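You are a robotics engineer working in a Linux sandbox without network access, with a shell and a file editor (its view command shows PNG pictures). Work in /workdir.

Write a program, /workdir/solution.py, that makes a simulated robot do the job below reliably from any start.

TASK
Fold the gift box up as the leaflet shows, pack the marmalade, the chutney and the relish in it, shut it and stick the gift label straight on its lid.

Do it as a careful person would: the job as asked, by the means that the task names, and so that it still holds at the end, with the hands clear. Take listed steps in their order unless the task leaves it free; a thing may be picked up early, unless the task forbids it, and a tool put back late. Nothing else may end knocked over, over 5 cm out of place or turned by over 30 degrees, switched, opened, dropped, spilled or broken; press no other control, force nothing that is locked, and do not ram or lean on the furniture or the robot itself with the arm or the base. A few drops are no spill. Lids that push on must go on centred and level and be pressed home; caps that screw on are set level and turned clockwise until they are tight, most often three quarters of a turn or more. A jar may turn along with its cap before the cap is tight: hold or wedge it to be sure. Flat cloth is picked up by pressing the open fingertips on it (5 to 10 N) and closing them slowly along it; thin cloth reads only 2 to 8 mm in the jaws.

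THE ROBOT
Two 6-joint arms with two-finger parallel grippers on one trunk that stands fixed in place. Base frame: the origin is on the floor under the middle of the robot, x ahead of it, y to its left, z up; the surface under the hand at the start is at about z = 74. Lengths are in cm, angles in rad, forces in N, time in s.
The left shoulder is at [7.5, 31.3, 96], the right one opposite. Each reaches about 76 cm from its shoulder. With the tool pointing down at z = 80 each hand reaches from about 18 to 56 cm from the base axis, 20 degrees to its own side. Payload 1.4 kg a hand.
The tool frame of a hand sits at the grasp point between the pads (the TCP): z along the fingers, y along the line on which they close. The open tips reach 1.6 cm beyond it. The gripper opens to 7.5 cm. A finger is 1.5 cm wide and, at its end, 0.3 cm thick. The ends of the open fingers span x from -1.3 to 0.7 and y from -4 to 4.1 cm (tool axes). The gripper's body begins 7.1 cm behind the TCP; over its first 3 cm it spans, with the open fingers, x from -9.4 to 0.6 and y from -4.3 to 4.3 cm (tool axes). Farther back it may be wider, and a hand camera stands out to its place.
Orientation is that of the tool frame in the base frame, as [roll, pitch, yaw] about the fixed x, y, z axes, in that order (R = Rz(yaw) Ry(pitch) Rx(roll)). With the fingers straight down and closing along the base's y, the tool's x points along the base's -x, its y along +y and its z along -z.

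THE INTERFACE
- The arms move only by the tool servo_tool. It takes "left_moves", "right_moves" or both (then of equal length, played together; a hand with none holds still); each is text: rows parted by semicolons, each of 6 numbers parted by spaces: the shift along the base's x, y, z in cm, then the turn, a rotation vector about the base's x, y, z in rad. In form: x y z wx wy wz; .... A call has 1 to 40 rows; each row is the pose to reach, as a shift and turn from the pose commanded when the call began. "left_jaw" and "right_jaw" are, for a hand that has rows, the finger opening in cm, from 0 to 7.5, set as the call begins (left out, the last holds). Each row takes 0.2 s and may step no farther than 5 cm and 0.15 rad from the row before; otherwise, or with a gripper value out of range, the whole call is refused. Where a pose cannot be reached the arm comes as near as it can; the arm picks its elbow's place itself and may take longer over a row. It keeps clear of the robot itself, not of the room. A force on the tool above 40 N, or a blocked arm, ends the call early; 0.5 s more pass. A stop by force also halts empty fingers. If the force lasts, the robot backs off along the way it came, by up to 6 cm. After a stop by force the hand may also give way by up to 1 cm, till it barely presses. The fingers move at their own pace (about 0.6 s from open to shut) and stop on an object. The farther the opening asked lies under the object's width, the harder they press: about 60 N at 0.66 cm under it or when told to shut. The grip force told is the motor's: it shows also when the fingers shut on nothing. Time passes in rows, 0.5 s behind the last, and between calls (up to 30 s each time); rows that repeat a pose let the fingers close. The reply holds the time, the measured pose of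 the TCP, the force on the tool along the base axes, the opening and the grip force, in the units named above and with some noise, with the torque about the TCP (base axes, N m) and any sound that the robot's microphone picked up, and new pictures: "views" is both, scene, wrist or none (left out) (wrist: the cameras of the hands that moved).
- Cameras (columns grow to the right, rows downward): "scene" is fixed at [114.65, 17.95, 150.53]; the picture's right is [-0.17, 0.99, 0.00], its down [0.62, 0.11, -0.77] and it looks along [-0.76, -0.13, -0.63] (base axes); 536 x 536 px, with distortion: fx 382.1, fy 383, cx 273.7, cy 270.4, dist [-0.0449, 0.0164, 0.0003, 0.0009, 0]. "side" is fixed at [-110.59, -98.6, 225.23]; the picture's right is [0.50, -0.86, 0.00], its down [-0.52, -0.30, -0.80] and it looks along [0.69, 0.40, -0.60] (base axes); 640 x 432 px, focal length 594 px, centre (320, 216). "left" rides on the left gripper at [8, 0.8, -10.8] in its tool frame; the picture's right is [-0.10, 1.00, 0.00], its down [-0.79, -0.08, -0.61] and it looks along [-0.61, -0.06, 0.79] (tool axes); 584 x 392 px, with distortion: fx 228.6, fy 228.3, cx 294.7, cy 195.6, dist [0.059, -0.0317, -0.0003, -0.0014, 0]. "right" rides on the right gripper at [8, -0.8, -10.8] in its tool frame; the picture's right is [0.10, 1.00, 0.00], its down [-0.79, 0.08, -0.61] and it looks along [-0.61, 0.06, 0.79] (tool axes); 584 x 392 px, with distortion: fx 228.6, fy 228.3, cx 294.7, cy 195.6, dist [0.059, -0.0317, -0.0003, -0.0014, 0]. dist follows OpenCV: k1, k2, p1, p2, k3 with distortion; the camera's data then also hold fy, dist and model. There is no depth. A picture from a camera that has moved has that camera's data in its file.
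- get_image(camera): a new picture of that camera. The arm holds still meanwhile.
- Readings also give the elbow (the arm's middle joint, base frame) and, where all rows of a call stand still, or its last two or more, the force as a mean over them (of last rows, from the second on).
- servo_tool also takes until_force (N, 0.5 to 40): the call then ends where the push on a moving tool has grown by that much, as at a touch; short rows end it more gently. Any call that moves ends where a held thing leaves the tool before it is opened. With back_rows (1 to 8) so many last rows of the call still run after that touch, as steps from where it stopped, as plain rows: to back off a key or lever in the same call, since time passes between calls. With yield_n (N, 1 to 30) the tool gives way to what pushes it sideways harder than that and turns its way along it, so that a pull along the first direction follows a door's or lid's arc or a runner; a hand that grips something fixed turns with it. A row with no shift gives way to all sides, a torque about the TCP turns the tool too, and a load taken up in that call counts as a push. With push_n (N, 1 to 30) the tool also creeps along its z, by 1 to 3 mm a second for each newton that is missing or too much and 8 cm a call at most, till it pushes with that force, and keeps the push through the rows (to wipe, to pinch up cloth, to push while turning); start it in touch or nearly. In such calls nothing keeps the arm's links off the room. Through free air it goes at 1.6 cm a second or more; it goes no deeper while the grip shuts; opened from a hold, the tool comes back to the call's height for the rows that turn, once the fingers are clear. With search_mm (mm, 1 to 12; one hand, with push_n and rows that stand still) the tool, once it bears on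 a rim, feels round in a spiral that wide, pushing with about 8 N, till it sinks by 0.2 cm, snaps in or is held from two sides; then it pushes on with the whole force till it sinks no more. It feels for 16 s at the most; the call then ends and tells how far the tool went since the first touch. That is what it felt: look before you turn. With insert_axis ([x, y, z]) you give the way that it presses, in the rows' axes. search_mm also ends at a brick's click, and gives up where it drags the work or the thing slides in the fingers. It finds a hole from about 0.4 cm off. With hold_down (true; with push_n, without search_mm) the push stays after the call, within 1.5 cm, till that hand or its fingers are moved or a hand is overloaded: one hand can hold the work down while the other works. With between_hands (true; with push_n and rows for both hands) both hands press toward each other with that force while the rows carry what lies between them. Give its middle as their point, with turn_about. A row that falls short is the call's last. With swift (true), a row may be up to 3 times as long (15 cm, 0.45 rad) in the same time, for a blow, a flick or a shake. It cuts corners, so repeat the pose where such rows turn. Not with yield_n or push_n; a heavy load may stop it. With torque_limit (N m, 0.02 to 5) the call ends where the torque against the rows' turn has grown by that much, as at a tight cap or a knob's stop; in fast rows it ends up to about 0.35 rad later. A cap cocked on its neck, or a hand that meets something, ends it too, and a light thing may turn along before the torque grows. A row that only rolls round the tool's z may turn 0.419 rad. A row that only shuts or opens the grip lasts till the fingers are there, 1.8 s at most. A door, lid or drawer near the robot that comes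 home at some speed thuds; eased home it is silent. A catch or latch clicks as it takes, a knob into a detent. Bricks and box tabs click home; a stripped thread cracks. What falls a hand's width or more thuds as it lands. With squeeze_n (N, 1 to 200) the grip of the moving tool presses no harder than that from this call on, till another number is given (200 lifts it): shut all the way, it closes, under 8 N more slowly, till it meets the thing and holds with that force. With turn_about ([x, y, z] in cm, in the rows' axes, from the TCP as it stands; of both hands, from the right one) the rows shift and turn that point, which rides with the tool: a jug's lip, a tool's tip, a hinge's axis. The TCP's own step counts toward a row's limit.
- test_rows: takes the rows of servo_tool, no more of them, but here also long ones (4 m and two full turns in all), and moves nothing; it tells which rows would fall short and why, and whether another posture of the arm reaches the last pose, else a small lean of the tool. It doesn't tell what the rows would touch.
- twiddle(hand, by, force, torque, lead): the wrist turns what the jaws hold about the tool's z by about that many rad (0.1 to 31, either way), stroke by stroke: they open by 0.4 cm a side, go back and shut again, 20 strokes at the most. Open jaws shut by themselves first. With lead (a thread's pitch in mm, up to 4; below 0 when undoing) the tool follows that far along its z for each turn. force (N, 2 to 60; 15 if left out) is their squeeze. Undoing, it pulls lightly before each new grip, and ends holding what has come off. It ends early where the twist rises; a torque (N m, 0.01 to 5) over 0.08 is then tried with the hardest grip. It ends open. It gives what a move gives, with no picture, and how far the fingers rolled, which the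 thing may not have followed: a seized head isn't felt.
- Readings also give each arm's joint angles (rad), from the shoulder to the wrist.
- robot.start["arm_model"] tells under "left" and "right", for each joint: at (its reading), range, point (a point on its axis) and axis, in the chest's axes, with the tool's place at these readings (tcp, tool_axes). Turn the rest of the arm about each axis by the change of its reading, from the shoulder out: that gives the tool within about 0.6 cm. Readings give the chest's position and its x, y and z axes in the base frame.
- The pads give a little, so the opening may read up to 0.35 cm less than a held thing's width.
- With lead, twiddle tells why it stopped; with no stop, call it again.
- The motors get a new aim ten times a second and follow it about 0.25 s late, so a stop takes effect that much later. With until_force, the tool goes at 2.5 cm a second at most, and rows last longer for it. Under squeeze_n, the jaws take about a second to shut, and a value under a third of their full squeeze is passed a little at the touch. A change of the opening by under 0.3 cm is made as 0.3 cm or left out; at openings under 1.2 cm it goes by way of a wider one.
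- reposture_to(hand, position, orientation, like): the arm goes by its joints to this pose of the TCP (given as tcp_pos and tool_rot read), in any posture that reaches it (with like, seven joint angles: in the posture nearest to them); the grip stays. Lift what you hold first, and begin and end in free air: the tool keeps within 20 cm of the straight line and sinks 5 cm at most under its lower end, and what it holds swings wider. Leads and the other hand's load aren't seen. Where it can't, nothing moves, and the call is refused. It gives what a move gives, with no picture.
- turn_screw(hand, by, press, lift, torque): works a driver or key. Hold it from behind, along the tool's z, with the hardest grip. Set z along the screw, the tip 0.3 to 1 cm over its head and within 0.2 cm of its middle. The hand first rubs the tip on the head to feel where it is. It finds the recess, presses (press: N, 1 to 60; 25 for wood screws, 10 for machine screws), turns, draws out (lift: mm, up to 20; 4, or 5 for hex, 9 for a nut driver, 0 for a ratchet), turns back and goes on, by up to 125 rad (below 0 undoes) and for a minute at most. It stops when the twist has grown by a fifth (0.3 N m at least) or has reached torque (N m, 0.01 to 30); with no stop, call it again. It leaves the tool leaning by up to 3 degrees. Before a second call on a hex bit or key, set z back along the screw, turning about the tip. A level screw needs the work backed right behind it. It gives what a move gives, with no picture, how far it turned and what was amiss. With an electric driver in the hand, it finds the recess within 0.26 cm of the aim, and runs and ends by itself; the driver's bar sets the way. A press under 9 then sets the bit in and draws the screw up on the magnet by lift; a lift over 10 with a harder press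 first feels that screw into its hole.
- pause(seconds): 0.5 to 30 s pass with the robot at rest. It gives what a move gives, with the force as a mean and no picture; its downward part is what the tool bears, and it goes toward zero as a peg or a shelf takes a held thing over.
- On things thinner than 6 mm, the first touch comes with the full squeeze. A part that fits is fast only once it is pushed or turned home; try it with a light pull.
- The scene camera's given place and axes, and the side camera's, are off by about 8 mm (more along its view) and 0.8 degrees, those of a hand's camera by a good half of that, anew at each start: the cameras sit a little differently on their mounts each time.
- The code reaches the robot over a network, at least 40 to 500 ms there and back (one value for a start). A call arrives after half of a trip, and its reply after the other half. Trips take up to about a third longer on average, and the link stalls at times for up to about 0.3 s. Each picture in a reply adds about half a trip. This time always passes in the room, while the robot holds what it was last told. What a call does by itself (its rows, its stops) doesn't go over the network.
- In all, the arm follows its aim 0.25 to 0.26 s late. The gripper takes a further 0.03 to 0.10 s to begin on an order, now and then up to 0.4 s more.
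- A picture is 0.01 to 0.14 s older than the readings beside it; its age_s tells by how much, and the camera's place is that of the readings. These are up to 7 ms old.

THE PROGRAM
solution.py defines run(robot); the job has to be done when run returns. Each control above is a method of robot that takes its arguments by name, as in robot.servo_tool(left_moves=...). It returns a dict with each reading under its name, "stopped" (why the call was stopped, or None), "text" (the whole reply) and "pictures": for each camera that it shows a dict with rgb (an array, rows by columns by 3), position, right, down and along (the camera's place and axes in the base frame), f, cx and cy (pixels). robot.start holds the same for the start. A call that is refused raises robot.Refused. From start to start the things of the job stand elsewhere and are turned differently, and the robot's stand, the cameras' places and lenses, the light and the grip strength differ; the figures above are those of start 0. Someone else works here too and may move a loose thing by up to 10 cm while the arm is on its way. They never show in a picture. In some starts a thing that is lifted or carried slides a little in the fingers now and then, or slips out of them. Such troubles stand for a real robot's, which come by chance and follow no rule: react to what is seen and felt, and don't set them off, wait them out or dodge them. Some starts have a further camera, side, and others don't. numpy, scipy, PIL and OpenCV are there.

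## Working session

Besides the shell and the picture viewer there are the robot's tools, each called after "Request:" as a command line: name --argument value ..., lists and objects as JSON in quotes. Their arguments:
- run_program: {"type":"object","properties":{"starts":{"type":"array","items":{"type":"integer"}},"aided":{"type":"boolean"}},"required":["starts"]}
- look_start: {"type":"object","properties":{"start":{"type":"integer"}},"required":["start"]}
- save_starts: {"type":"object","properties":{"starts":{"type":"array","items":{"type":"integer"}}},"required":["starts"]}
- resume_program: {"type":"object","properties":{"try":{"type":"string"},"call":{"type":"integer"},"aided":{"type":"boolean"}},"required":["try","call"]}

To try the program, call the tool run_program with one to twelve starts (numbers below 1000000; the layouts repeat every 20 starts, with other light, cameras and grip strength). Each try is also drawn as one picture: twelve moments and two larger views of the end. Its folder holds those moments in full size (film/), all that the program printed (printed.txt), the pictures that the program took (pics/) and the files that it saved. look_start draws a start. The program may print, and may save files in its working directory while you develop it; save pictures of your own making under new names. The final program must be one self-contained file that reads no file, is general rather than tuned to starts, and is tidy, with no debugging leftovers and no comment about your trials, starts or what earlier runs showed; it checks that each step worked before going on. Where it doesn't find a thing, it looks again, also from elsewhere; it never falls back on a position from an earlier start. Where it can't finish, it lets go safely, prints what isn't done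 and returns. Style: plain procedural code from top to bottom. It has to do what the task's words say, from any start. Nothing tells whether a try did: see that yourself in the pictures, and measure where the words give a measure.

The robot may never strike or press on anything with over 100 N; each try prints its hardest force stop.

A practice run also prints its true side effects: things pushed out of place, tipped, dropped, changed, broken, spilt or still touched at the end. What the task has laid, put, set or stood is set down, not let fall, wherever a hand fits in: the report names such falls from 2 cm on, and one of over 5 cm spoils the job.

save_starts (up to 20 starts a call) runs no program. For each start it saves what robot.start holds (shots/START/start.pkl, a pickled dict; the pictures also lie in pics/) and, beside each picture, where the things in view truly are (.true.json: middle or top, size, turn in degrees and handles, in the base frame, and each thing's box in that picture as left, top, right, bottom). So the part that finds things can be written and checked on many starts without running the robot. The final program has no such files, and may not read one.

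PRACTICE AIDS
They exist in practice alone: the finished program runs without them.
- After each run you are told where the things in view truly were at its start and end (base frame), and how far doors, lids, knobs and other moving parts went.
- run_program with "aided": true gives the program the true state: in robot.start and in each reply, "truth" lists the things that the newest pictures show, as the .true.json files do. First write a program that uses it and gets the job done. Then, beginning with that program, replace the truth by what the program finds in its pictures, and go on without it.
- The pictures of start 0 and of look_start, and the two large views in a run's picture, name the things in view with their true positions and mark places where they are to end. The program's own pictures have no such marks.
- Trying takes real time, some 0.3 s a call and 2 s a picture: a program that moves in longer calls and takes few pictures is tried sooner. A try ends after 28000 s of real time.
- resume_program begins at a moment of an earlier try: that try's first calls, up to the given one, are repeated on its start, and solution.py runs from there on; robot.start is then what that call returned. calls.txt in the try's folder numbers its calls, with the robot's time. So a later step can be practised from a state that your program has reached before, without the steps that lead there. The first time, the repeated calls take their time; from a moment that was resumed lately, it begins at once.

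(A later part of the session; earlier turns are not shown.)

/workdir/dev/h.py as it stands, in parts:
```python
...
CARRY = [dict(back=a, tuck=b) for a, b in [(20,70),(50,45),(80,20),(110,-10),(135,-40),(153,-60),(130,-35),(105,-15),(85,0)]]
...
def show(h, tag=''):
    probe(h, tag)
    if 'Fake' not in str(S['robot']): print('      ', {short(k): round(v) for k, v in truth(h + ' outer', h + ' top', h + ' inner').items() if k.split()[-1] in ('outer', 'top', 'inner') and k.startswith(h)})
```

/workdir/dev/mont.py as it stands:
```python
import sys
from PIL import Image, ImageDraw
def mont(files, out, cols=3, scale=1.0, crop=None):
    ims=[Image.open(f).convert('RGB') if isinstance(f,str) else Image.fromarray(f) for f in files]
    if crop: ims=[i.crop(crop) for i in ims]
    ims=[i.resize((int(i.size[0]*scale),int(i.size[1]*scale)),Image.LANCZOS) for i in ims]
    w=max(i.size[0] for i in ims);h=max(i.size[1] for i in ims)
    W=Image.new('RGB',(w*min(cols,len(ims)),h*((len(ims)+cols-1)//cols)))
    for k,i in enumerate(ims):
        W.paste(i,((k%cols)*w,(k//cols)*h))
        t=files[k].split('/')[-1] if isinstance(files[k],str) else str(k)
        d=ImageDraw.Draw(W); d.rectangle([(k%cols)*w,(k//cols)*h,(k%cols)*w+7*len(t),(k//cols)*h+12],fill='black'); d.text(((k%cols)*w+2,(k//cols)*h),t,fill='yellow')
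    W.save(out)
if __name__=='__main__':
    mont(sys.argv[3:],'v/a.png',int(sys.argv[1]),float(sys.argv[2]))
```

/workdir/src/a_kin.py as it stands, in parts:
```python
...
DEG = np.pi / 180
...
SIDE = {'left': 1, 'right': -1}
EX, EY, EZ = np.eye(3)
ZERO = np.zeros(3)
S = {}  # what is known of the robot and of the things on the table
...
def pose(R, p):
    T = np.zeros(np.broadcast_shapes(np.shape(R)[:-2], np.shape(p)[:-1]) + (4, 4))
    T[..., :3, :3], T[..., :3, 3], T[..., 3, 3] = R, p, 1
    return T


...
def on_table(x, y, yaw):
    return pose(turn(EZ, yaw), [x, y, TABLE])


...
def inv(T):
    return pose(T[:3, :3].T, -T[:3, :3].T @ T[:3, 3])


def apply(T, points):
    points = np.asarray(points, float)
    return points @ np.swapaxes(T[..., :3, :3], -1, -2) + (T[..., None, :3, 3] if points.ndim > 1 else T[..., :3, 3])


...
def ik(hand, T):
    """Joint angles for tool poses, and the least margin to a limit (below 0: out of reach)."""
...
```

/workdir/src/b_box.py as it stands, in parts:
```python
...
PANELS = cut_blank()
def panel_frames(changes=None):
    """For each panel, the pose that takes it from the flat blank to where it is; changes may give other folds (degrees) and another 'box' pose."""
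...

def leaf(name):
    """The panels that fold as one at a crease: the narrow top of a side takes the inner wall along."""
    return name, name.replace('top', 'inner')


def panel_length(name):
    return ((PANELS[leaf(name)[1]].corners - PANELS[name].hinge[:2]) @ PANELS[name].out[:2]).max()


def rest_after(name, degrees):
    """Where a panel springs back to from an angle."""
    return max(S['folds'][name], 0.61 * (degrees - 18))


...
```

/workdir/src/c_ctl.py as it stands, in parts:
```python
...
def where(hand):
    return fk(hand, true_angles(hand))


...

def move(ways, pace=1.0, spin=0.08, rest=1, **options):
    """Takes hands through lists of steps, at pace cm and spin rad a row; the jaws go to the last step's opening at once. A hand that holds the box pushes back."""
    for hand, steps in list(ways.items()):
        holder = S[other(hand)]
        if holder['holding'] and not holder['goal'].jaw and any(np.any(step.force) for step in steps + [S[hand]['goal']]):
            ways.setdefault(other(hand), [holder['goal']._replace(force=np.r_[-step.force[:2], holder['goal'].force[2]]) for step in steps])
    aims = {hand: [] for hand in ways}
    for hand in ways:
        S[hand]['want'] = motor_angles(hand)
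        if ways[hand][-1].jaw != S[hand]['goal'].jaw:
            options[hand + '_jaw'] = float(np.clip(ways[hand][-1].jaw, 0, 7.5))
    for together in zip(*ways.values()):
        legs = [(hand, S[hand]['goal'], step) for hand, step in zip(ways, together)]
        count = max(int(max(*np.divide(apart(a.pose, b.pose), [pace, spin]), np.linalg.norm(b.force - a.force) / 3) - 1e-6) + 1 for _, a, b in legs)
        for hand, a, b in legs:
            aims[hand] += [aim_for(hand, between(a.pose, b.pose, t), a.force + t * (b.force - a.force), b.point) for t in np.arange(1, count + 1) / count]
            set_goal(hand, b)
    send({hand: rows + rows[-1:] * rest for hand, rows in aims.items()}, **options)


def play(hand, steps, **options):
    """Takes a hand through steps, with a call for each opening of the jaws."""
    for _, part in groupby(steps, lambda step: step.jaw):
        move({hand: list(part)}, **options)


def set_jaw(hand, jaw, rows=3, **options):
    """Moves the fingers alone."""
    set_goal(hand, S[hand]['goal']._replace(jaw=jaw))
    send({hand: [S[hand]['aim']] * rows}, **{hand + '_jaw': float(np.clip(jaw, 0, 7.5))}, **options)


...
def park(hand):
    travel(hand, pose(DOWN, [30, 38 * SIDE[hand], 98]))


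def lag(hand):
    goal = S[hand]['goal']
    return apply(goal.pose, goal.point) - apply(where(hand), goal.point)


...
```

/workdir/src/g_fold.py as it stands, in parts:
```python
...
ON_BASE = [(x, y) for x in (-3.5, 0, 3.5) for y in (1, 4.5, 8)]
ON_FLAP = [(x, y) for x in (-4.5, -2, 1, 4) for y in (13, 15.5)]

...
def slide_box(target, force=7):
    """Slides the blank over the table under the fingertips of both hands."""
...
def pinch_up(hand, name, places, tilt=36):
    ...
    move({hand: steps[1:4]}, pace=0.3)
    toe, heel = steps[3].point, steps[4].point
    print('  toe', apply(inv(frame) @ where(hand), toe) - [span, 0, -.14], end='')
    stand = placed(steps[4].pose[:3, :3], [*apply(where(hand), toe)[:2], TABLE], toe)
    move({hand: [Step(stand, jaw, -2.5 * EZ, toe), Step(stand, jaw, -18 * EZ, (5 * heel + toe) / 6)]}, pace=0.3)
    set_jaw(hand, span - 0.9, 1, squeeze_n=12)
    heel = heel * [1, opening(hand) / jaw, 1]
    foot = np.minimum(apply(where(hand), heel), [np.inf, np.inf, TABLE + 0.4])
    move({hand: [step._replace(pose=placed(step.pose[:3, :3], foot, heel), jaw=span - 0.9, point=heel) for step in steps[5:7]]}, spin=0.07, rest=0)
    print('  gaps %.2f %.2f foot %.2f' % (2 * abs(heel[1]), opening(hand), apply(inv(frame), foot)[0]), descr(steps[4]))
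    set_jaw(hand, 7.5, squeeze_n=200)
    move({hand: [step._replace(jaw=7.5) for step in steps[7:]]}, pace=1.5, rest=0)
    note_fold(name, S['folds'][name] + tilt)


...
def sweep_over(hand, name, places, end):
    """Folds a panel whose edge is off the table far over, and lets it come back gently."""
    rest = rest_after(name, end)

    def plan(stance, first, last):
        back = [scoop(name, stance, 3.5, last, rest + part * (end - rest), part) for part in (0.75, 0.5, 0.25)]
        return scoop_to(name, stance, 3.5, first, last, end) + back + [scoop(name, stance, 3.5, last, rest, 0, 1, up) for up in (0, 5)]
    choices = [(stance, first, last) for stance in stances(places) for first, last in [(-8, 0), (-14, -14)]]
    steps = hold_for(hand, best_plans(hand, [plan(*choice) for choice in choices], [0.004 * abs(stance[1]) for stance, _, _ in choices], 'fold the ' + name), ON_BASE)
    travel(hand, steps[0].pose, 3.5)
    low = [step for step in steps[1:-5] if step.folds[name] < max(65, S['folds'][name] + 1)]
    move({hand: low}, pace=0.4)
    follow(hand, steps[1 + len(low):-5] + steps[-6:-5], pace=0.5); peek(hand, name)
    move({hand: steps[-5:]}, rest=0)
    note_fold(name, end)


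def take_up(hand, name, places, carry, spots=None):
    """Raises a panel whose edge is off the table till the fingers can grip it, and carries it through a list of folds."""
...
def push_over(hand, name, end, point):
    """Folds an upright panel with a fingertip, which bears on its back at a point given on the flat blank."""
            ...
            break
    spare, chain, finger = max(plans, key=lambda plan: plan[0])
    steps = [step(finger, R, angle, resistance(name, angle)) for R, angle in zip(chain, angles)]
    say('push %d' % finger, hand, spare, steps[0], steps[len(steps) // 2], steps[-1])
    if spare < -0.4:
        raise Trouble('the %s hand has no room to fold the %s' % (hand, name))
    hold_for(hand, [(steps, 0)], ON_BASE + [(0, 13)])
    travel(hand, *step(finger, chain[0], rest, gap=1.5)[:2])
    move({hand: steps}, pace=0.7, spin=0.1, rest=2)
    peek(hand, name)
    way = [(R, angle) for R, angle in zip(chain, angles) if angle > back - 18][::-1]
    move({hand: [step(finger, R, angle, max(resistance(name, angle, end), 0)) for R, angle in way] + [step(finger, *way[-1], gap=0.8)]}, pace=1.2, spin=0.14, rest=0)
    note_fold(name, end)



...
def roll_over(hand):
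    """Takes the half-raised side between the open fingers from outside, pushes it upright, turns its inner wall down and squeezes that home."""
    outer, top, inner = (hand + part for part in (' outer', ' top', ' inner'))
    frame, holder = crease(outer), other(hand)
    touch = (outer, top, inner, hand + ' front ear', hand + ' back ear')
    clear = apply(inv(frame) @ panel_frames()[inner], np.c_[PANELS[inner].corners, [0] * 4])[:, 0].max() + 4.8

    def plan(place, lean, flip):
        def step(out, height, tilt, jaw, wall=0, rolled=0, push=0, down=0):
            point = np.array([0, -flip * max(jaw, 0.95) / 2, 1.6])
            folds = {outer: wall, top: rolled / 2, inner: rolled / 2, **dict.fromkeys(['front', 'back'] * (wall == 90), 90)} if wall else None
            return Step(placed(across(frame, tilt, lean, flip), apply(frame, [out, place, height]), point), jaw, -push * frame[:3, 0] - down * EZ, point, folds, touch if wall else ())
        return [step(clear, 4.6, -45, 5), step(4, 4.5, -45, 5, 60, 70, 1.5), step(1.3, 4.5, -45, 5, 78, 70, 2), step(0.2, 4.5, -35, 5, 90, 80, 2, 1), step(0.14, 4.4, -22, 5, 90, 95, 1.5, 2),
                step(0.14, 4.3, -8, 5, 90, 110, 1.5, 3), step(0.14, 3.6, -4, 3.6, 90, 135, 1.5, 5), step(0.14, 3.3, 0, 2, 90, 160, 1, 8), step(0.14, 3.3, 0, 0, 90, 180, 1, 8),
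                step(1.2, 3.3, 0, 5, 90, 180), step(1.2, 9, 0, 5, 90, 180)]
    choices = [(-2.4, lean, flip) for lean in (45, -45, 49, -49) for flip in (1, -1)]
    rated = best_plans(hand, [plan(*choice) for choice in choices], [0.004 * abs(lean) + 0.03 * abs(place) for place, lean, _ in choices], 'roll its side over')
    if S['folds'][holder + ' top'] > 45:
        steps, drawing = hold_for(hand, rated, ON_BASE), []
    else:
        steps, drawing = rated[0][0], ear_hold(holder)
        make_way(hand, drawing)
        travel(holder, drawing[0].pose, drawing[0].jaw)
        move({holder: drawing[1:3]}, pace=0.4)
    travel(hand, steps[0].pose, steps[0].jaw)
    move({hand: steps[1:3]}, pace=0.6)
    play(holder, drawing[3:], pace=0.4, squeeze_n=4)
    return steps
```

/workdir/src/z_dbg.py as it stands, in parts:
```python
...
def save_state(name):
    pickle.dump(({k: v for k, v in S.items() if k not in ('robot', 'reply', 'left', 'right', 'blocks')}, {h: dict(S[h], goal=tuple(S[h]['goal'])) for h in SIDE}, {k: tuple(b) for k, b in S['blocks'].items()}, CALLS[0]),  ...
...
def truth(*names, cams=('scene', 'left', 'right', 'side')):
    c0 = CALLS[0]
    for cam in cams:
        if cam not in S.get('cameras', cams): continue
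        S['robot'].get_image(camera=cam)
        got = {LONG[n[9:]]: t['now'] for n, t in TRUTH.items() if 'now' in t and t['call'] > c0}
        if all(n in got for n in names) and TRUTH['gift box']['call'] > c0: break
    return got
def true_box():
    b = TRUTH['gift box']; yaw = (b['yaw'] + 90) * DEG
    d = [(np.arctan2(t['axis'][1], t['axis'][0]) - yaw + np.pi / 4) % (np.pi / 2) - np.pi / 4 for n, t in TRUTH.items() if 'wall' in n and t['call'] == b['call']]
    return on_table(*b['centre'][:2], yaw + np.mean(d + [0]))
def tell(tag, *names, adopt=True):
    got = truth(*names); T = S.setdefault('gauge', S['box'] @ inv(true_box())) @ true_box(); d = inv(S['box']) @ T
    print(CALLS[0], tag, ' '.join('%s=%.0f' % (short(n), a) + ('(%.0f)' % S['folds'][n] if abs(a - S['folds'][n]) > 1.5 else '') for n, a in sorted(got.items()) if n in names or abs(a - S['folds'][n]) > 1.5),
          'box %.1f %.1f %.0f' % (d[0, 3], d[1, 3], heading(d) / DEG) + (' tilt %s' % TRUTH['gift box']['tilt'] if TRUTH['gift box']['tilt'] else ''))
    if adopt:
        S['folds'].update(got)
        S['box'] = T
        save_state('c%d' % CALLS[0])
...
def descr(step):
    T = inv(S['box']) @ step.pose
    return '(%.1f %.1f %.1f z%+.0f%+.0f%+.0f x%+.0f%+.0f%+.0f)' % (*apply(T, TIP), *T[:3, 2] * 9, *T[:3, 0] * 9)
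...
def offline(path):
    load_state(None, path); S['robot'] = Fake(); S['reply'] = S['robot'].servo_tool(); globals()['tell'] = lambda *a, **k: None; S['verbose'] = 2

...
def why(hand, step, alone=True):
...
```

View /workdir/runs/060_start9/film.png

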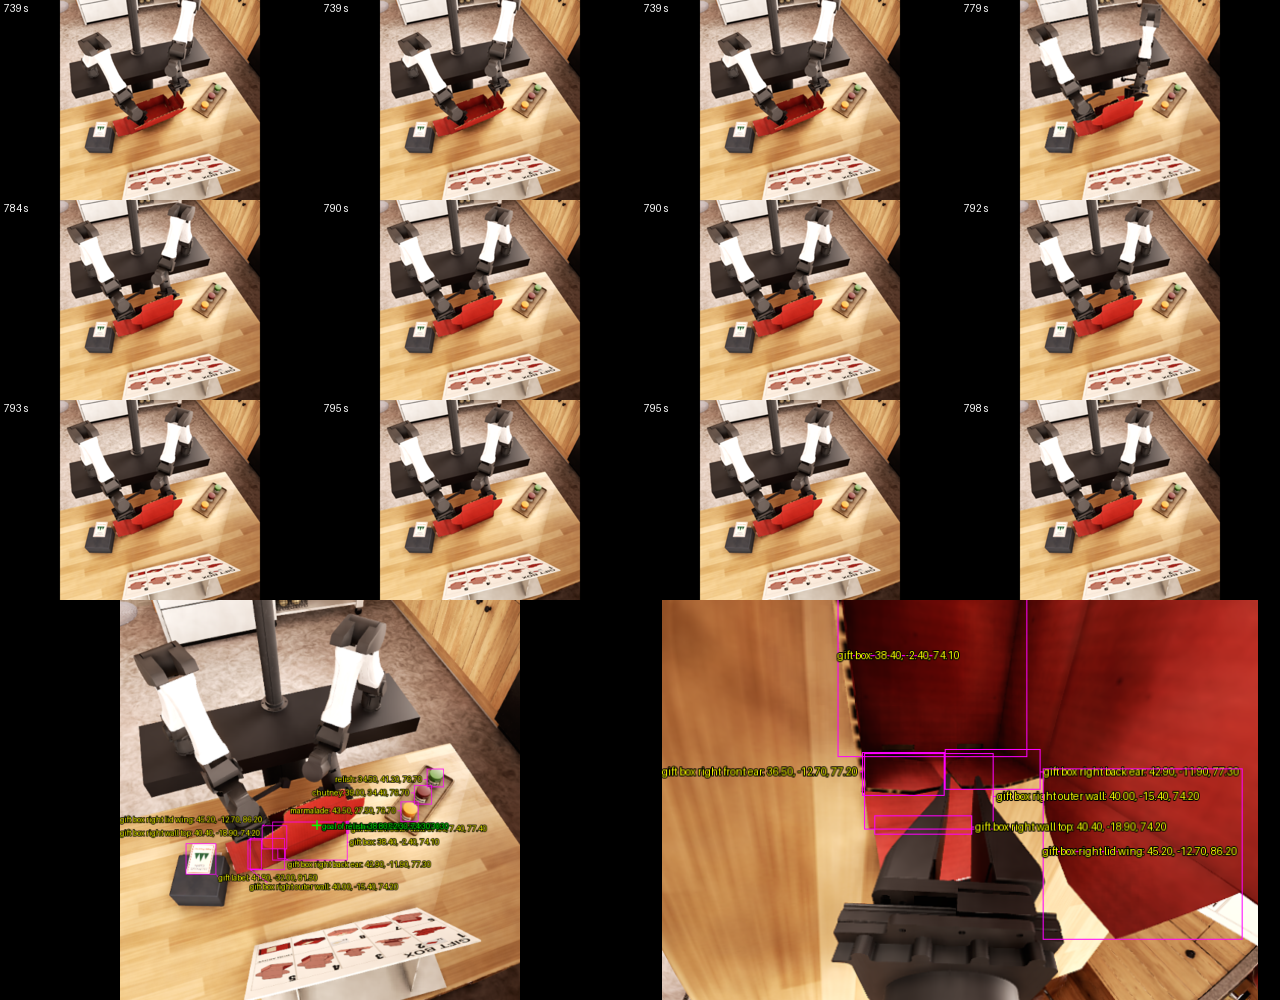

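```bash
cd /workdir && sed -i 's/choices = \[(-2.4, lean, flip) for lean in (45, -45, 49, -49)/choices = [(place, lean, flip) for place in (-1, 0, 1) for lean in range(-42, 43, 6)/; s/step(0.14, 3.6, -4, 3.6, 90, 135, 1.5, 5), step(0.14, 3.3, 0, 2, 90, 160, 1, 8), step(0.14, 3.3, 0, 0, 90, 180, 1, 8)/step(0.14, 4, -4, 3.6, 90, 135, 1.5, 5), step(0.14, 4, 0, 2, 90, 160, 1, 7), step(0.14, 4, 0, 0, 90, 180, 1, 7)/' src/g_fold.py && cat > dev/f2.py <<'E'
def job():
    h = 'left'
    S['folds']['back'] = 69
    steps = roll_over(h)
    play(h, steps[3:9], pace=0.6); show(h)
    S['steps'] = [tuple(s) for s in steps]; S['folds'].update(steps[-1].folds); save_state('c%d' % CALLS[0])
    last = steps[8]
    for squeeze in (9, 14):
        set_jaw(h, 0, 2, squeeze_n=squeeze); show(h, 'sq')
        for push in (22, 28):
            T = last.pose.copy(); T[2, 3] = where(h)[2, 3]
            move({h: [last._replace(pose=T, force=-push * EZ, point=np.array([0, 0, -1.]))]}, rest=0); show(h, str((squeeze, push)))
        move({h: [last._replace(jaw=2, force=ZERO)]}, squeeze_n=200); move({h: [last]})
    play(h, steps[9:]); show(h)
E
./go dev/f2.py 055_start9/c276 off | cut -c1-200
```

```text
  roll its side over l 0.62 (0.0 12.1 6.4 z+6-5-5 x-7-4-4) (0.0 7.5 4.8 z+6-1-7 x-7-1-6) (0.0 9.5 4.1 z+6+0-7 x-7-0-6)
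  hold the walls up r 1.59 (0.2 -10.4 6.4 z+0+2-9 x-0+9+2) (0.1 -9.5 5.9 z+1+2-9 x-0+9+2) (0.0 -9.5 5.1 z+2+2-9 x-0+9+2)
```

Request:
resume_program --try "055_start9" --call 276 --aided true

```text
start 9: the program ran to its end; ended at 795 s after 36 calls; force stops 0; side effects: jam box right front ear is still touched; jam box right back ear is still touched; jam box left side is still touched; jam box left inner is still touched; picture: runs/065_start9/film.png
truly, at the start (base frame, cm): gift box middle [35.3, 2.1, 74.1], turned -79.0 degrees; marmalade middle [43.5, 27.5, 76.7], turned 24.0 degrees; gift box inside top [35.7, 2.2, 74.3], turned -79.0 degrees; chutney middle [39.0, 34.4, 76.7], turned 33.0 degrees; relish middle [34.5, 41.2, 76.7], turned 42.0 degrees; gift label middle [41.8, -32.0, 81.5], turned -110.0 degrees; gift box front wall middle [26.6, 0.3, 74.1], turned to 0.0 degrees (shut 90.0, open 0.0); gift box right front ear middle [29.1, -11.4, 74.1], turned to -0.0 degrees (shut 90.0, open 0.0); gift box right outer wall middle [37.9, -10.8, 74.1], turned to -0.0 degrees (shut 90.0, open 0.0); gift box left front ear middle [24.3, 12.1, 74.1], turned to -0.0 degrees (shut 90.0, open 0.0); gift box right wall top middle [38.6, -14.3, 74.1], turned to 0.0 degrees (shut 90.0, open 0.0); gift box left inner wall middle [31.3, 21.9, 74.1], turned to 0.0 degrees (shut 90.0, open 0.0); gift box left outer wall middle [32.7, 14.9, 74.1], turned to -0.0 degrees (shut 90.0, open 0.0); gift box back wall middle [44.0, 3.8, 74.1], turned to -0.0 degrees (shut 90.0, open 0.0); gift box left wall top middle [32.0, 18.4, 74.1], turned to 0.0 degrees (shut 90.0, open 0.0); gift box right inner wall middle [39.3, -17.7, 74.1], turned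 to 0.0 degrees (shut 90.0, open 0.0)
truly, at the end (base frame, cm): gift box middle [38.4, -2.3, 74.1], turned -83.0 degrees; marmalade middle [43.5, 27.5, 76.7], turned 24.0 degrees; gift box inside top [38.8, -2.3, 74.3], turned -83.0 degrees; chutney middle [39.0, 34.4, 76.7], turned 33.0 degrees; relish middle [34.5, 41.2, 76.7], turned 42.0 degrees; gift label middle [41.8, -32.0, 81.5], turned -110.0 degrees; gift box left inner wall middle [37.3, 6.8, 77.8], turned to 121.5 degrees (shut 90.0, open 0.0); gift box left outer wall middle [37.3, 7.4, 77.4], turned to 90.4 degrees (shut 90.0, open 0.0); gift box left front ear middle [34.3, 6.7, 77.2], turned to 89.9 degrees (shut 90.0, open 0.0); gift box left wall top middle [37.3, 7.1, 80.8], turned to 58.0 degrees (shut 90.0, open 0.0); gift box left back ear middle [40.5, 7.5, 77.3], turned to 89.9 degrees (shut 90.0, open 0.0); gift box right back ear middle [42.9, -11.8, 77.3], turned to 79.6 degrees (shut 90.0, open 0.0); gift box right front ear middle [36.5, -12.7, 77.2], turned to 77.4 degrees (shut 90.0, open 0.0); gift box right outer wall middle [40.0, -15.3, 74.2], turned to 0.0 degrees (shut 90.0, open 0.0); gift box right lid wing middle [45.3, -12.7, 86.2], turned to 0.0 degrees (shut 90.0, open 0.0); gift box right wall top middle [40.4, -18.9, 74.2], turned to 0.4 degrees (shut 90.0, open 0.0)
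truly, parts that move: gift box front wall turns from 90 (shut) to 0 (open) degrees: 0 at the start, 0 to 72.9 on the way, 72.9 at the end; gift box right front ear turns from 90 (shut) to 0 (open) degrees: -0 at the start, -0 to 77.4 on the way, 77.4 at the end; gift box right outer wall turns from 90 (shut) to 0 (open) degrees: -0 at the start, -0 to 0.1 on the way, 0 at the end; gift box left front ear turns from 90 (shut) to 0 (open) degrees: -0 at the start, -0 to 90.1 on the way, 89.9 at the end; gift box right wall top turns from 90 (shut) to 0 (open) degrees: 0 at the start, 0 to 0.4 on the way, 0.4 at the end; gift box left inner wall turns from 90 (shut) to 0 (open) degrees: 0 at the start, 0 to 132.5 on the way, 121.5 at the end; gift box left outer wall turns from 90 (shut) to 0 (open) degrees: -0 at the start, -0 to 90.5 on the way, 90.4 at the end; gift box back wall turns from 90 (shut) to 0 (open) degrees: -0 at the start, -0 to 67.4 on the way, 67.4 at the end
!! stopped 302 stopped in row 3 (left hand): the held thing left the tool; the commanded pose i
    306  at [-0.11 10.05  3.52] lag [ 0.11 -0.09  0.62] rot [-0. -0. -1.] F [ 2. -0.  4.] gap 0.84 40.5
       {'li': 124, 'lo': 90, 'lt': 54}
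    308 sq at [-0.16 10.11  3.47] lag [ 0.16 -0.15  0.67] rot [-0. -1. -1.] F [2. 0. 5.] gap 0.84 39.8
       {'li': 123, 'lo': 90, 'lt': 57}
!! 310 left hand out of reach, approached as far as the arm can: row 4 (row 4: the arm would meet the robot's body; short by 1.6 cm and 0.052 rad)
TROUBLE a move ended early: out of reach
```

```bash
cd /workdir && python3 - <<'E'
s=open('src/b_box.py').read()
a=s.index("def leaf"); b=s.index("def rest_after")
s=s[:a]+'''def leaf(name):
    """The panels that fold as one at a crease: an outer wall takes its top and its inner wall along."""
    return name, name.replace('outer', 'top'), name.replace('outer', 'inner')


def panel_length(name):
    return ((PANELS[leaf(name)[-1]].corners - PANELS[name].hinge[:2]) @ PANELS[name].out[:2]).max()


'''+s[b:]
open('src/b_box.py','w').write(s)
s=open('src/g_fold.py').read()
s=s.replace("for y in (13, 15.5)]","for y in (15.5, 19)]")
open('src/g_fold.py','w').write(s)
E
cat > dev/f1.py <<'E'
def job():
    sweep_over('left', 'front', [-6, -3, 3], 148); tell('swept', 'front')
    take_up('left', 'tuck', [0, 3, 5.5], CARRY, ON_FLAP); S['folds'].update(back=74, tuck=-10); tell('scooped', 'back', 'lid', 'tuck', 'front')
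    slide_box(on_table(39, -2, 0)); tell('slid', 'back', 'front')
    for h, s in SIDE.items():
        push_over(h, h + ' front ear', 150, (-8.3, s * 13.7)); tell('pushed', h + ' front ear', 'front', 'back')
        push_over(h, h + ' back ear', 150, (8.3, s * 13.7)); tell('pushed', h + ' back ear', 'back', 'front')
    for h in SIDE:
        for k in range(3):
            sweep_over(h, h + ' outer', [-1, 0, 1], 88); tell('swept', *leaf(h + ' outer'))
            if S['folds'][h + ' outer'] > 20: break
E
sed -i 's/^    peek(hand, name)$//' src/g_fold.py; ./go dev/f1.py 048_start9/c66 off | cut -c1-130 | tail -5
```

```text
  fold the right outer r -9.00 (-0.5 -22.4 0.2 z+5+1-7 x-8+1-5) (-0.5 -14.2 11.7 z+5+1-7 x-8+1-5) (-0.5 -16.0 10.9 z+5+0-8 x-8+0-5
    step 1 (-0.5 -22.4 0.2 z+5+1-7 x-8+1-5) feeder#33 -2.19
    step 1 (-0.5 -22.4 0.3 z+5+2-7 x-8+1-5) feeder#33 -2.41
    step 1 (0.5 -22.4 0.2 z+5+1-7 x-8+1-5) feeder#33 -2.85
TROUBLE the right hand has no room to fold the right outer
```

Request:
resume_program --try "048_start9" --call 66 --aided true

```text
start 9: the program ran to its end; ended at 523 s after 113 calls; force stops 0; side effects: jam box is still touched; picture: runs/066_start9/film.png
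truly, at the start (base frame, cm): gift box middle [35.3, 2.1, 74.1], turned -79.0 degrees; marmalade middle [43.5, 27.5, 76.7], turned 24.0 degrees; gift box inside top [35.7, 2.2, 74.3], turned -79.0 degrees; chutney middle [39.0, 34.4, 76.7], turned 33.0 degrees; relish middle [34.5, 41.2, 76.7], turned 42.0 degrees; gift label middle [41.8, -32.0, 81.5], turned -110.0 degrees; gift box front wall middle [26.6, 0.3, 74.1], turned to 0.0 degrees (shut 90.0, open 0.0); gift box right front ear middle [29.1, -11.4, 74.1], turned to -0.0 degrees (shut 90.0, open 0.0); gift box right outer wall middle [37.9, -10.8, 74.1], turned to -0.0 degrees (shut 90.0, open 0.0); gift box left front ear middle [24.3, 12.1, 74.1], turned to -0.0 degrees (shut 90.0, open 0.0); gift box right wall top middle [38.6, -14.3, 74.1], turned to 0.0 degrees (shut 90.0, open 0.0); gift box left inner wall middle [31.3, 21.9, 74.1], turned to 0.0 degrees (shut 90.0, open 0.0); gift box left outer wall middle [32.7, 14.9, 74.1], turned to -0.0 degrees (shut 90.0, open 0.0); gift box back wall middle [44.0, 3.8, 74.1], turned to -0.0 degrees (shut 90.0, open 0.0); gift box left wall top middle [32.0, 18.4, 74.1], turned to 0.0 degrees (shut 90.0, open 0.0); gift box right inner wall middle [39.3, -17.7, 74.1], turned to 0.0 degrees (shut 90.0, open 0.0)
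truly, at the end (base frame, cm): gift box middle [38.5, -0.4, 74.1], turned -85.0 degrees; marmalade middle [44.6, 28.2, 76.7], turned 28.0 degrees; gift box inside top [38.9, -0.3, 74.3], turned -85.0 degrees; chutney middle [39.7, 34.8, 76.7], turned 37.0 degrees; relish middle [34.8, 41.3, 76.7], turned 46.0 degrees; gift label middle [41.8, -32.0, 81.5], turned -110.0 degrees; gift box right front ear middle [34.1, -11.8, 77.8], turned to 53.4 degrees (shut 90.0, open 0.0); gift box right outer wall middle [39.5, -13.4, 74.2], turned to 0.0 degrees (shut 90.0, open 0.0); gift box front wall middle [31.4, -1.0, 77.0], turned to 63.2 degrees (shut 90.0, open 0.0); gift box back wall middle [46.9, 0.3, 75.8], turned to 31.2 degrees (shut 90.0, open 0.0); gift box right back ear middle [47.8, -11.6, 75.7], turned to -1.5 degrees (shut 90.0, open 0.0); gift box right wall top middle [39.8, -17.0, 74.2], turned to 0.4 degrees (shut 90.0, open 0.0); gift box left front ear middle [31.9, 10.6, 77.6], turned to 39.5 degrees (shut 90.0, open 0.0); gift box right inner wall middle [40.1, -20.5, 74.2], turned to 0.1 degrees (shut 90.0, open 0.0); gift box left inner wall middle [36.8, 19.8, 74.4], turned to 0.3 degrees (shut 90.0, open 0.0); gift box left wall top middle [37.1, 16.3, 74.3], turned to 0.0 degrees (shut 90.0, open 0.0)
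truly, parts that move: gift box front wall turns from 90 (shut) to 0 (open) degrees: 0 at the start, 0 to 136.6 on the way, 63.2 at the end; gift box right front ear turns from 90 (shut) to 0 (open) degrees: -0 at the start, -3.2 to 132.4 on the way, 53.4 at the end; gift box right outer wall turns from 90 (shut) to 0 (open) degrees: -0 at the start, -0 to 0.5 on the way, 0 at the end; gift box left front ear turns from 90 (shut) to 0 (open) degrees: -0 at the start, -3.2 to 40.9 on the way, 39.5 at the end; gift box right wall top turns from 90 (shut) to 0 (open) degrees: 0 at the start, -0.1 to 0.4 on the way, 0.4 at the end; gift box left inner wall turns from 90 (shut) to 0 (open) degrees: 0 at the start, 0 to 0.3 on the way, 0.3 at the end; gift box left outer wall turns from 90 (shut) to 0 (open) degrees: -0 at the start, -1 to 1.1 on the way, 1.1 at the end; gift box back wall turns from 90 (shut) to 0 (open) degrees: -0 at the start, -0 to 111.4 on the way, 31.2 at the end
82 top lag 1.2 front=137(15) lfe=-3(0) rfe=-3(0) box 0.3 0.1 -2
84 swept front=73(79) box 0.3 0.1 -2
  grip 0.2
110 scooped back=69(74) lid=8(-0) tuck=-9 box -0.4 0.1 -0
124 slid lbe=-3(0) box -1.0 0.5 5
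132 pushed back=52(69) front=66(73) lfe=30(81) box 0.1 0.1 0
138 pushed back=41(52) front=66 lbe=-3(81) lfe=39(30) box 0.1 -0.0 -0
150 pushed back=41 front=62(66) rfe=45(81) box 0.0 0.0 -0
160 pushed back=31(41) front=63(62) rbe=-2(81) rfe=53(45) box 0.2 0.1 -1
  fold the left outer l 0.05
  tight: step 1 of 16 table#1 0.05
174 top lag 0.3 lbe=-1(-3) lo=1 box 0.1 -0.0 0
179 swept li=0 lt=0 box 0.1 -0.0 -0
  fold the right outer r -9.00
  tight: step 2 of 16 feeder#33 -2.51
TROUBLE the right hand has no room to fold the right outer
```

```bash
cd /workdir && ./pv 066 -9: 1.4
```

```text
(no output)
```

View /workdir/v/a.png

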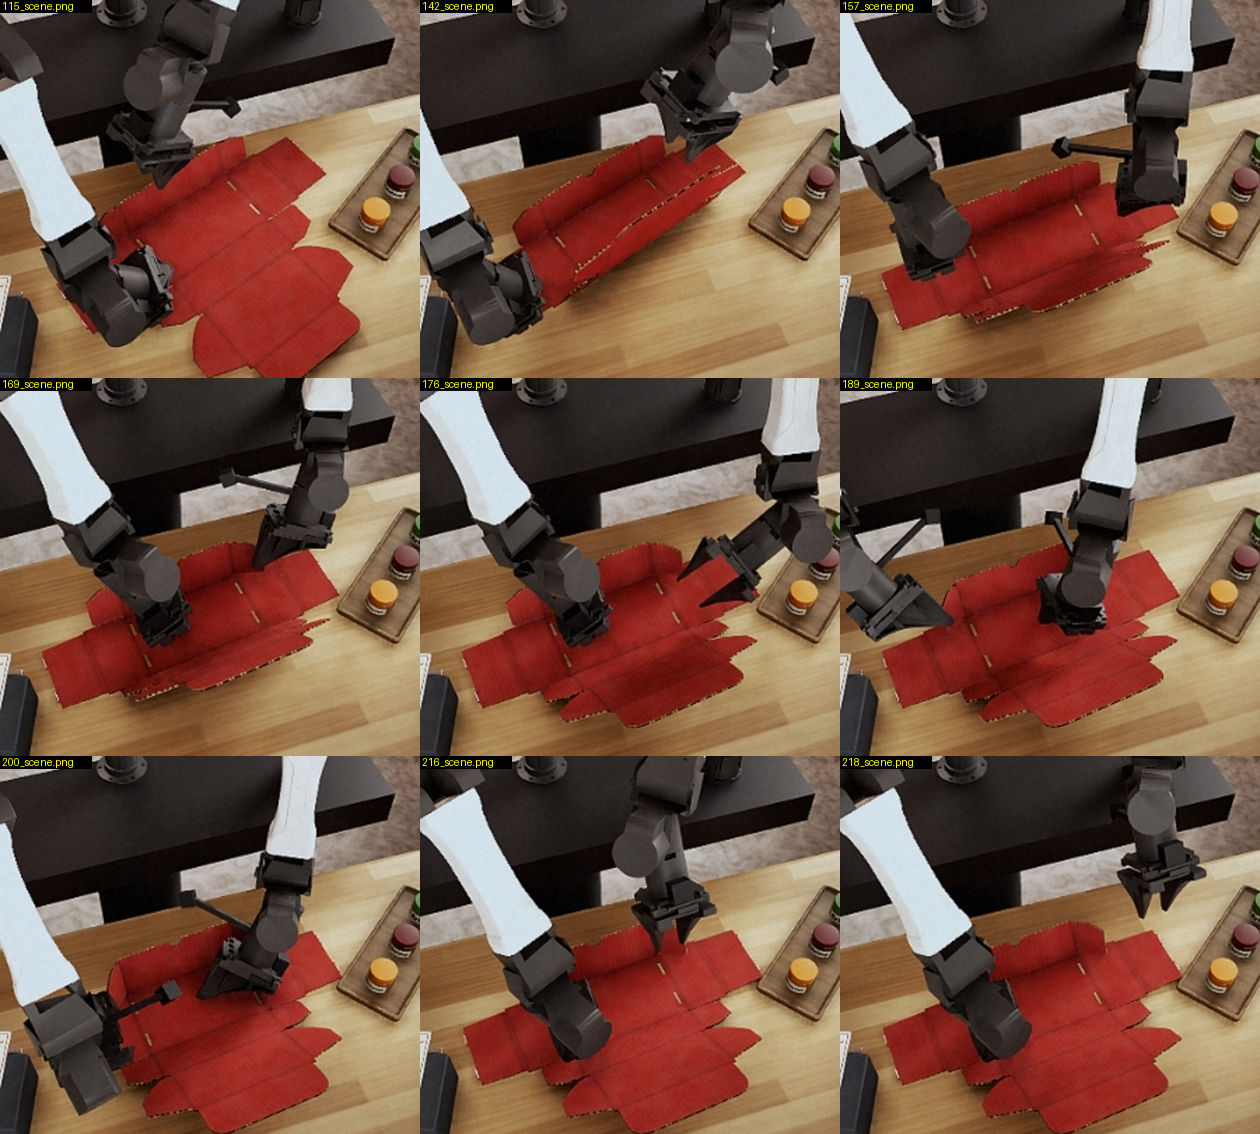

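```bash
cd /workdir && python3 - <<'E'
s=open('src/g_fold.py').read()
s=s.replace("""    move({hand: steps}, pace=0.7, spin=0.1, rest=2)

""","""    for st in steps:
        move({hand: [st]}, pace=0.7, spin=0.1, rest=0); watch(hand, name)
""").replace("""pace=1.2, spin=0.14, rest=0)
    note_fold""","""pace=1.2, spin=0.14, rest=0); watch(hand, name)
    note_fold""")
open('src/g_fold.py','w').write(s)
s=open('src/z_dbg.py').read()
s+='''def watch(hand, name):
    if 'Fake' in str(S['robot']): return
    names = [name] + [PANELS[name].parent] * (PANELS[name].parent != 'base'); got = truth(*names); g = S[hand]['goal']
    box = S['gauge'] @ true_box()
    print('   ', CALLS[0], 'want %.0f' % (g.folds or {}).get(name, -1), [got.get(n) for n in names], 'on panel', apply(inv(panel_frames({**got, 'box': box})[name]) @ where(hand), g.point), 'lag', (S['box'][:3, :3].T @ lag(hand)).round(1), descr(g), g.jaw)
'''
open('src/z_dbg.py','w').write(s)
E
cat > dev/f3.py <<'E'
def job():
    h, s = 'left', 1
    park('left'); tell('parked', 'back', 'front')
    push_over(h, h + ' front ear', 150, (-8.3, s * 13.7)); tell('pushed', h + ' front ear', 'front', 'back')
    push_over(h, h + ' back ear', 150, (8.3, s * 13.7)); tell('pushed', h + ' back ear', 'back', 'front')
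E
./go dev/f3.py 066_start9/c124
```

```text
(no output)
```

Request:
resume_program --try "066_start9" --call 124 --aided true

```text
start 9: the program ran to its end; ended at 400 s after 56 calls; force stops 0; side effects: jam box is still touched; picture: runs/067_start9/film.png
truly, at the start (base frame, cm): gift box middle [35.3, 2.1, 74.1], turned -79.0 degrees; marmalade middle [43.5, 27.5, 76.7], turned 24.0 degrees; gift box inside top [35.7, 2.2, 74.3], turned -79.0 degrees; chutney middle [39.0, 34.4, 76.7], turned 33.0 degrees; relish middle [34.5, 41.2, 76.7], turned 42.0 degrees; gift label middle [41.8, -32.0, 81.5], turned -110.0 degrees; gift box front wall middle [26.6, 0.3, 74.1], turned to 0.0 degrees (shut 90.0, open 0.0); gift box right front ear middle [29.1, -11.4, 74.1], turned to -0.0 degrees (shut 90.0, open 0.0); gift box right outer wall middle [37.9, -10.8, 74.1], turned to -0.0 degrees (shut 90.0, open 0.0); gift box left front ear middle [24.3, 12.1, 74.1], turned to -0.0 degrees (shut 90.0, open 0.0); gift box right wall top middle [38.6, -14.3, 74.1], turned to 0.0 degrees (shut 90.0, open 0.0); gift box left inner wall middle [31.3, 21.9, 74.1], turned to 0.0 degrees (shut 90.0, open 0.0); gift box left outer wall middle [32.7, 14.9, 74.1], turned to -0.0 degrees (shut 90.0, open 0.0); gift box back wall middle [44.0, 3.8, 74.1], turned to -0.0 degrees (shut 90.0, open 0.0); gift box left wall top middle [32.0, 18.4, 74.1], turned to 0.0 degrees (shut 90.0, open 0.0); gift box right inner wall middle [39.3, -17.7, 74.1], turned to 0.0 degrees (shut 90.0, open 0.0)
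truly, at the end (base frame, cm): gift box middle [38.0, -0.6, 74.1], turned -84.0 degrees; marmalade middle [44.6, 28.2, 76.7], turned 28.0 degrees; gift box inside top [38.4, -0.5, 74.3], turned -84.0 degrees; chutney middle [39.7, 34.8, 76.7], turned 37.0 degrees; relish middle [34.8, 41.3, 76.7], turned 46.0 degrees; gift label middle [41.8, -32.0, 81.5], turned -110.0 degrees; gift box left back ear middle [42.6, 9.9, 78.1], turned to 79.6 degrees (shut 90.0, open 0.0); gift box left outer wall middle [36.6, 12.5, 74.1], turned to -0.0 degrees (shut 90.0, open 0.0); gift box front wall middle [31.2, -1.3, 77.1], turned to 66.6 degrees (shut 90.0, open 0.0); gift box left wall top middle [36.2, 16.0, 74.2], turned to 0.4 degrees (shut 90.0, open 0.0); gift box back wall middle [45.7, 0.3, 76.7], turned to 51.6 degrees (shut 90.0, open 0.0); gift box left lid wing middle [49.4, 11.8, 83.9], turned to -0.8 degrees (shut 90.0, open 0.0); gift box left inner wall middle [35.9, 19.5, 74.2], turned to 0.0 degrees (shut 90.0, open 0.0); gift box left front ear middle [31.3, 10.3, 77.6], turned to 35.9 degrees (shut 90.0, open 0.0); gift box right outer wall middle [39.5, -13.6, 74.1], turned to -0.0 degrees (shut 90.0, open 0.0); gift box right front ear middle [32.5, -13.2, 77.0], turned to -1.1 degrees (shut 90.0, open 0.0)
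truly, parts that move: gift box front wall turns from 90 (shut) to 0 (open) degrees: 0 at the start, 0 to 136.6 on the way, 66.6 at the end; gift box right front ear turns from 90 (shut) to 0 (open) degrees: -0 at the start, -3.2 to -0 on the way, -1.1 at the end; gift box right outer wall turns from 90 (shut) to 0 (open) degrees: -0 at the start, -0 to 0.5 on the way, -0 at the end; gift box left front ear turns from 90 (shut) to 0 (open) degrees: -0 at the start, -3.2 to 85.6 on the way, 35.9 at the end; gift box right wall top turns from 90 (shut) to 0 (open) degrees: 0 at the start, -0.1 to 0.4 on the way, 0.4 at the end; gift box left inner wall turns from 90 (shut) to 0 (open) degrees: 0 at the start, 0 to 0.1 on the way, 0 at the end; gift box left outer wall turns from 90 (shut) to 0 (open) degrees: -0 at the start, -1 to -0 on the way, -0 at the end; gift box back wall turns from 90 (shut) to 0 (open) degrees: -0 at the start, -0 to 111.4 on the way, 51.6 at the end
 2.2 z+3-4-8 x-3-8+3) 0
    136 want 16 [15.9, 74.1] on panel [-8.53 13.47  0.12] lag [-0.5  0.4 -0.4] (-5.8 13.6 2.6 z+3-4-8 x-3-8+3) 0
    138 want 32 [20.5, 77.0] on panel [-8.58 13.47  0.07] lag [ 0.2  0.1 -0.1] (-4.7 13.3 3.0 z+3-4-8 x-3-8+3) 0
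    140 want 49 [40.5, 80.1] on panel [-8.73 13.22 -0.31] lag [ 0.3  0.2 -0. ] (-3.8 12.7 3.3 z+3-4-8 x-3-8+3) 0
    142 want 66 [60.4, 80.1] on panel [-8.79 13.13 -0.49] lag [0.3 0.  0. ] (-3.0 11.8 3.5 z+3-4-8 x-3-8+3) 0
    144 want 83 [85.6, 75.2] on panel [-8.67 13.67 -0.74] lag [-0.1  0.1 -0.2] (-2.5 10.6 3.7 z+3-4-8 x-3-8+3) 0
    146 want 100 [48.6, 71.4] on panel [-8.64 13.16  4.56] lag [-1.1  0.9 -0.8] (-2.3 9.4 3.7 z+1-4-8 x-3-8+3) 0
    148 want 116 [47.9, 71.4] on panel [-8.61 11.46  4.03] lag [ 0.2  0.3 -0.4] (-2.5 8.2 3.7 z+1-4-8 x-3-8+3) 0
    150 want 133 [46.0, 71.1] on panel [-8.52 10.26  4.51] lag [ 0.2  0.3 -0.3] (-3.0 7.0 3.5 z+1-4-8 x-3-8+3) 0
    152 want 150 [36.1, 66.7] on panel [-8.27  8.39  4.2 ] lag [ 0.4  0.  -0.1] (-3.8 6.1 3.3 z+1-4-8 x-3-8+3) 0
    154 want 66 [29.2, 66.7] on panel [-7.99 13.88  1.78] lag [-0.1  0.1 -0.1] (-3.3 12.5 3.4 z+3-4-8 x-3-8+3) 0
155 pushed back=52 front=67(73) lfe=29(81) box 0.0 0.0 0
    159 want -3 [-0.7, 52.1] on panel [ 7.95 13.7  -1.02] lag [ 0.  -0.   0.4] (8.0 13.5 1.5 z-2-7-5 x-9+3-1) 0
    161 want 14 [12.3, 59.2] on panel [ 7.86 13.64 -0.63] lag [0.4 0.  0.3] (7.0 13.6 2.3 z-2-7-5 x-9+3-1) 0
    163 want 31 [32.6, 62.6] on panel [ 8.26 13.77 -0.75] lag [ 0.6 -0.1  0. ] (6.1 13.3 3.0 z-0-7-6 x-9+1-0) 0
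    165 want 48 [48.9, 69.5] on panel [ 8.48 13.63 -0.71] lag [ 0.9 -0.   0.2] (5.2 12.6 3.7 z+2-7-5 x-9-1-3) 0
    167 want 65 [60.5, 67.6] on panel [ 9.05 12.94 -0.6 ] lag [-0.  -0.   0.1] (4.5 11.6 4.3 z+2-7-5 x-8+1-4) 0
    169 want 82 [78.4, 67.1] on panel [ 9.13 12.83 -0.52] lag [-0.1 -0.1  0.2] (4.1 10.5 4.6 z+2-7-5 x-7+2-6) 0
    171 want 99 [104.8, 62.2] on panel [ 9.15 13.15 -0.6 ] lag [-0.1  0.1 -0.1] (4.0 9.2 4.7 z+2-7-5 x-7+2-6) 0
    173 want 116 [121.6, 56.7] on panel [ 8.96 13.51 -0.55] lag [-0.2  0.2 -0.3] (4.2 7.9 4.6 z+2-7-5 x-7+2-6) 0
    175 want 133 [138.2, 52.8] on panel [ 8.66 13.46 -0.6 ] lag [-0.4 -0.  -0.1] (4.6 6.8 4.2 z+2-7-5 x-7+2-6) 0
    177 want 150 [152.2, 51.6] on panel [ 8.61 13.51 -0.48] lag [-0.4 -0.1 -0.1] (5.3 5.9 3.7 z+2-7-5 x-5+4-7) 0
    179 want 65 [79.6, 51.6] on panel [ 8.62 13.04 -2.22] lag [-0.4  0.1 -0.2] (4.8 12.3 4.1 z+2-7-5 x-8+1-4) 0
180 pushed back=52 front=67 lbe=80 lfe=36(29) box 0.0 0.0 0
```

```bash
cd /workdir && head -8 runs/067*/printed.txt | cut -c1-200; grep -E "^ *(144|146|148)\b" runs/067*/calls.txt | cut -c1-700; cat > /tmp/a.py <<'E'
exec(open('dev/o.py').read())
offline('067_start9/c155')
print(S['left']['drag']/DEG,S['left']['bias']/DEG)
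offline('066_start9/c124')
s.watch=lambda h,n: print((ik(h,S[h]['goal'].pose)[0]/DEG).round(1), S[h]['way'].round(1), why(h,S[h]['goal'],False))
park('left')
push_over('left','left front ear',150,(-8.3,13.7))
E
python3 -c "exec(open('/tmp/a.py').read())" | cut -c1-150
```

```text
127 parked back=52(69) front=73 box 0.0 0.0 -0
    134 want -1 [1.8, 72.6] on panel [-8.42 13.31 -0.38] lag [-0.3  0.4 -0.2] (-7.1 13.6 2.2 z+3-4-8 x-3-8+3) 0
    136 want 16 [15.9, 74.1] on panel [-8.53 13.47  0.12] lag [-0.5  0.4 -0.4] (-5.8 13.6 2.6 z+3-4-8 x-3-8+3) 0
    138 want 32 [20.5, 77.0] on panel [-8.58 13.47  0.07] lag [ 0.2  0.1 -0.1] (-4.7 13.3 3.0 z+3-4-8 x-3-8+3) 0
    140 want 49 [40.5, 80.1] on panel [-8.73 13.22 -0.31] lag [ 0.3  0.2 -0. ] (-3.8 12.7 3.3 z+3-4-8 x-3-8+3) 0
    142 want 66 [60.4, 80.1] on panel [-8.79 13.13 -0.49] lag [0.3 0.  0. ] (-3.0 11.8 3.5 z+3-4-8 x-3-8+3) 0
    144 want 83 [85.6, 75.2] on panel [-8.67 13.67 -0.74] lag [-0.1  0.1 -0.2] (-2.5 10.6 3.7 z+3-4-8 x-3-8+3) 0
    146 want 100 [48.6, 71.4] on panel [-8.64 13.16  4.56] lag [-1.1  0.9 -0.8] (-2.3 9.4 3.7 z+1-4-8 x-3-8+3) 0
144 362.9 s get_image
146 363.9 s get_image
148 365.0 s get_image
[0.44 1.07 0.91 1.17 1.04 0.89] [ 0.04 -0.18 -0.3  -0.07 -0.07 -0.05]
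  push 0 l 0.60 (-7.1 13.6 2.2 z+3-4-8 x-3-8+3) (-2.4 10.6 3.6 z+3-4-8 x-3-8+3) (-3.8 6.1 3.2 z+1-4-8 x-3-8+3)
  hold r 0.51 (0.1 -0.9 0.4 z+3+4-7 x-8+1-3) (-5.8 13.6 2.6 z+3-4-8 x-3-8+3)
[ 20.6  17.3 159.6 -24.4  74.8  99.3] [-1. -1. -1.  1. -1. -1.] left outer#22 1.91
[ 19.1  17.2 156.8 -21.2  74.1  98. ] [-1. -1. -1.  1. -1. -1.] left outer#0 1.91
[ 18.7  17.6 154.  -18.6  73.9  97.6] [-1.   0.2 -1.   1.  -1.  -1. ] left outer#0 2.24
[ 19.1  18.1 151.3 -16.6  74.1  98. ] [ 1.  1. -1.  1. -1.  1.] left outer#0 2.54
[ 20.3  18.9 148.7 -15.1  74.6  99. ] [ 1.   1.  -1.   1.  -0.1  1. ] left outer#0 2.77
[ 22.   19.8 146.5 -14.2  75.5 100.6] [ 1.  1. -1.  1.  1.  1.] left outer#0 2.93
[ 24.2  20.7 144.8 -13.8  76.5 102.7] [ 1.  1. -1.  1.  1.  1.] front#13 2.64
[ 23.9  24.7 133.    4.3  71.6 101.8] [ 0.  1. -1.  1. -1. -1.] front#55 2.47
[ 26.2  25.2 133.    3.3  72.3 104.1] [ 1.   1.  -0.7 -1.   1.   1. ] front#17 1.84
[ 28.5  25.3 133.7   1.6  73.1 106.4] [ 1.  1.  1. -1.  1.  1.] front#17 1.09
[ 19.   18.4 150.  -15.6  74.1  97.9] [-1. -1.  1. -1. -1. -1.] left front ear#23 0.60
```

```bash
cd /workdir && python3 - <<'E'
s=open('src/g_fold.py').read()
s=s.replace("""    for st in steps:
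        move({hand: [st]}, pace=0.7, spin=0.1, rest=0); watch(hand, name)
""","""    move({hand: steps}, pace=0.6, rest=2)
""").replace("pace=1.2, spin=0.14, rest=0); watch(hand, name)","spin=0.06, rest=0)").replace(", spin=0.07, rest=0)",", rest=0)").replace("pace=1.5, rest=0)","pace=1.5, spin=0.08, rest=0)")
s=s.replace("    move({hand: low}, pace=0.4)\n","    for st in low: move({hand: [st]}, pace=0.4); watch(hand, name)\n")
open('src/g_fold.py','w').write(s)
s=open('src/c_ctl.py').read()
s=s.replace("pace=1.0, spin=0.08,","pace=1.0, spin=0.035,")
open('src/c_ctl.py','w').write(s)
E
cat > dev/f1.py <<'E'
def job():
    slide_box(on_table(39, -5, 0)); tell('slid', 'back', 'front')
    for h, n, x in [('left', 'front', -8.3), ('right', 'front', -8.3), ('right', 'back', 8.3)]:
        push_over(h, '%s %s ear' % (h, n), 155, (x, SIDE[h] * 13.3)); tell('pushed', '%s %s ear' % (h, n), 'front', 'back')
    for h in ['left']:
        for k in range(2):
            sweep_over(h, h + ' outer', [-1, 0, 1], 88); tell('swept', *leaf(h + ' outer'))
            if S['folds'][h + ' outer'] > 20: break
E
./go dev/f1.py 067_start9/c180 off | cut -c1-130 | tail -3
```

```text
  hold l 0.59 (-0.0 0.9 0.3 z-0-3-9 x-8+4-1) (-6.1 -13.2 2.6 z+4+4-7 x-3+8+3)
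  push 1 r -13.83 (7.9 -15.9 1.7 z-0-1-9 x-9+0+0) (5.2 -12.7 3.9 z+4+2-8 x-8-2-4) (6.5 -8.7 3.1 z+5+2-7 x-7-2-5)
TROUBLE the right hand has no room to fold the right back ear
```

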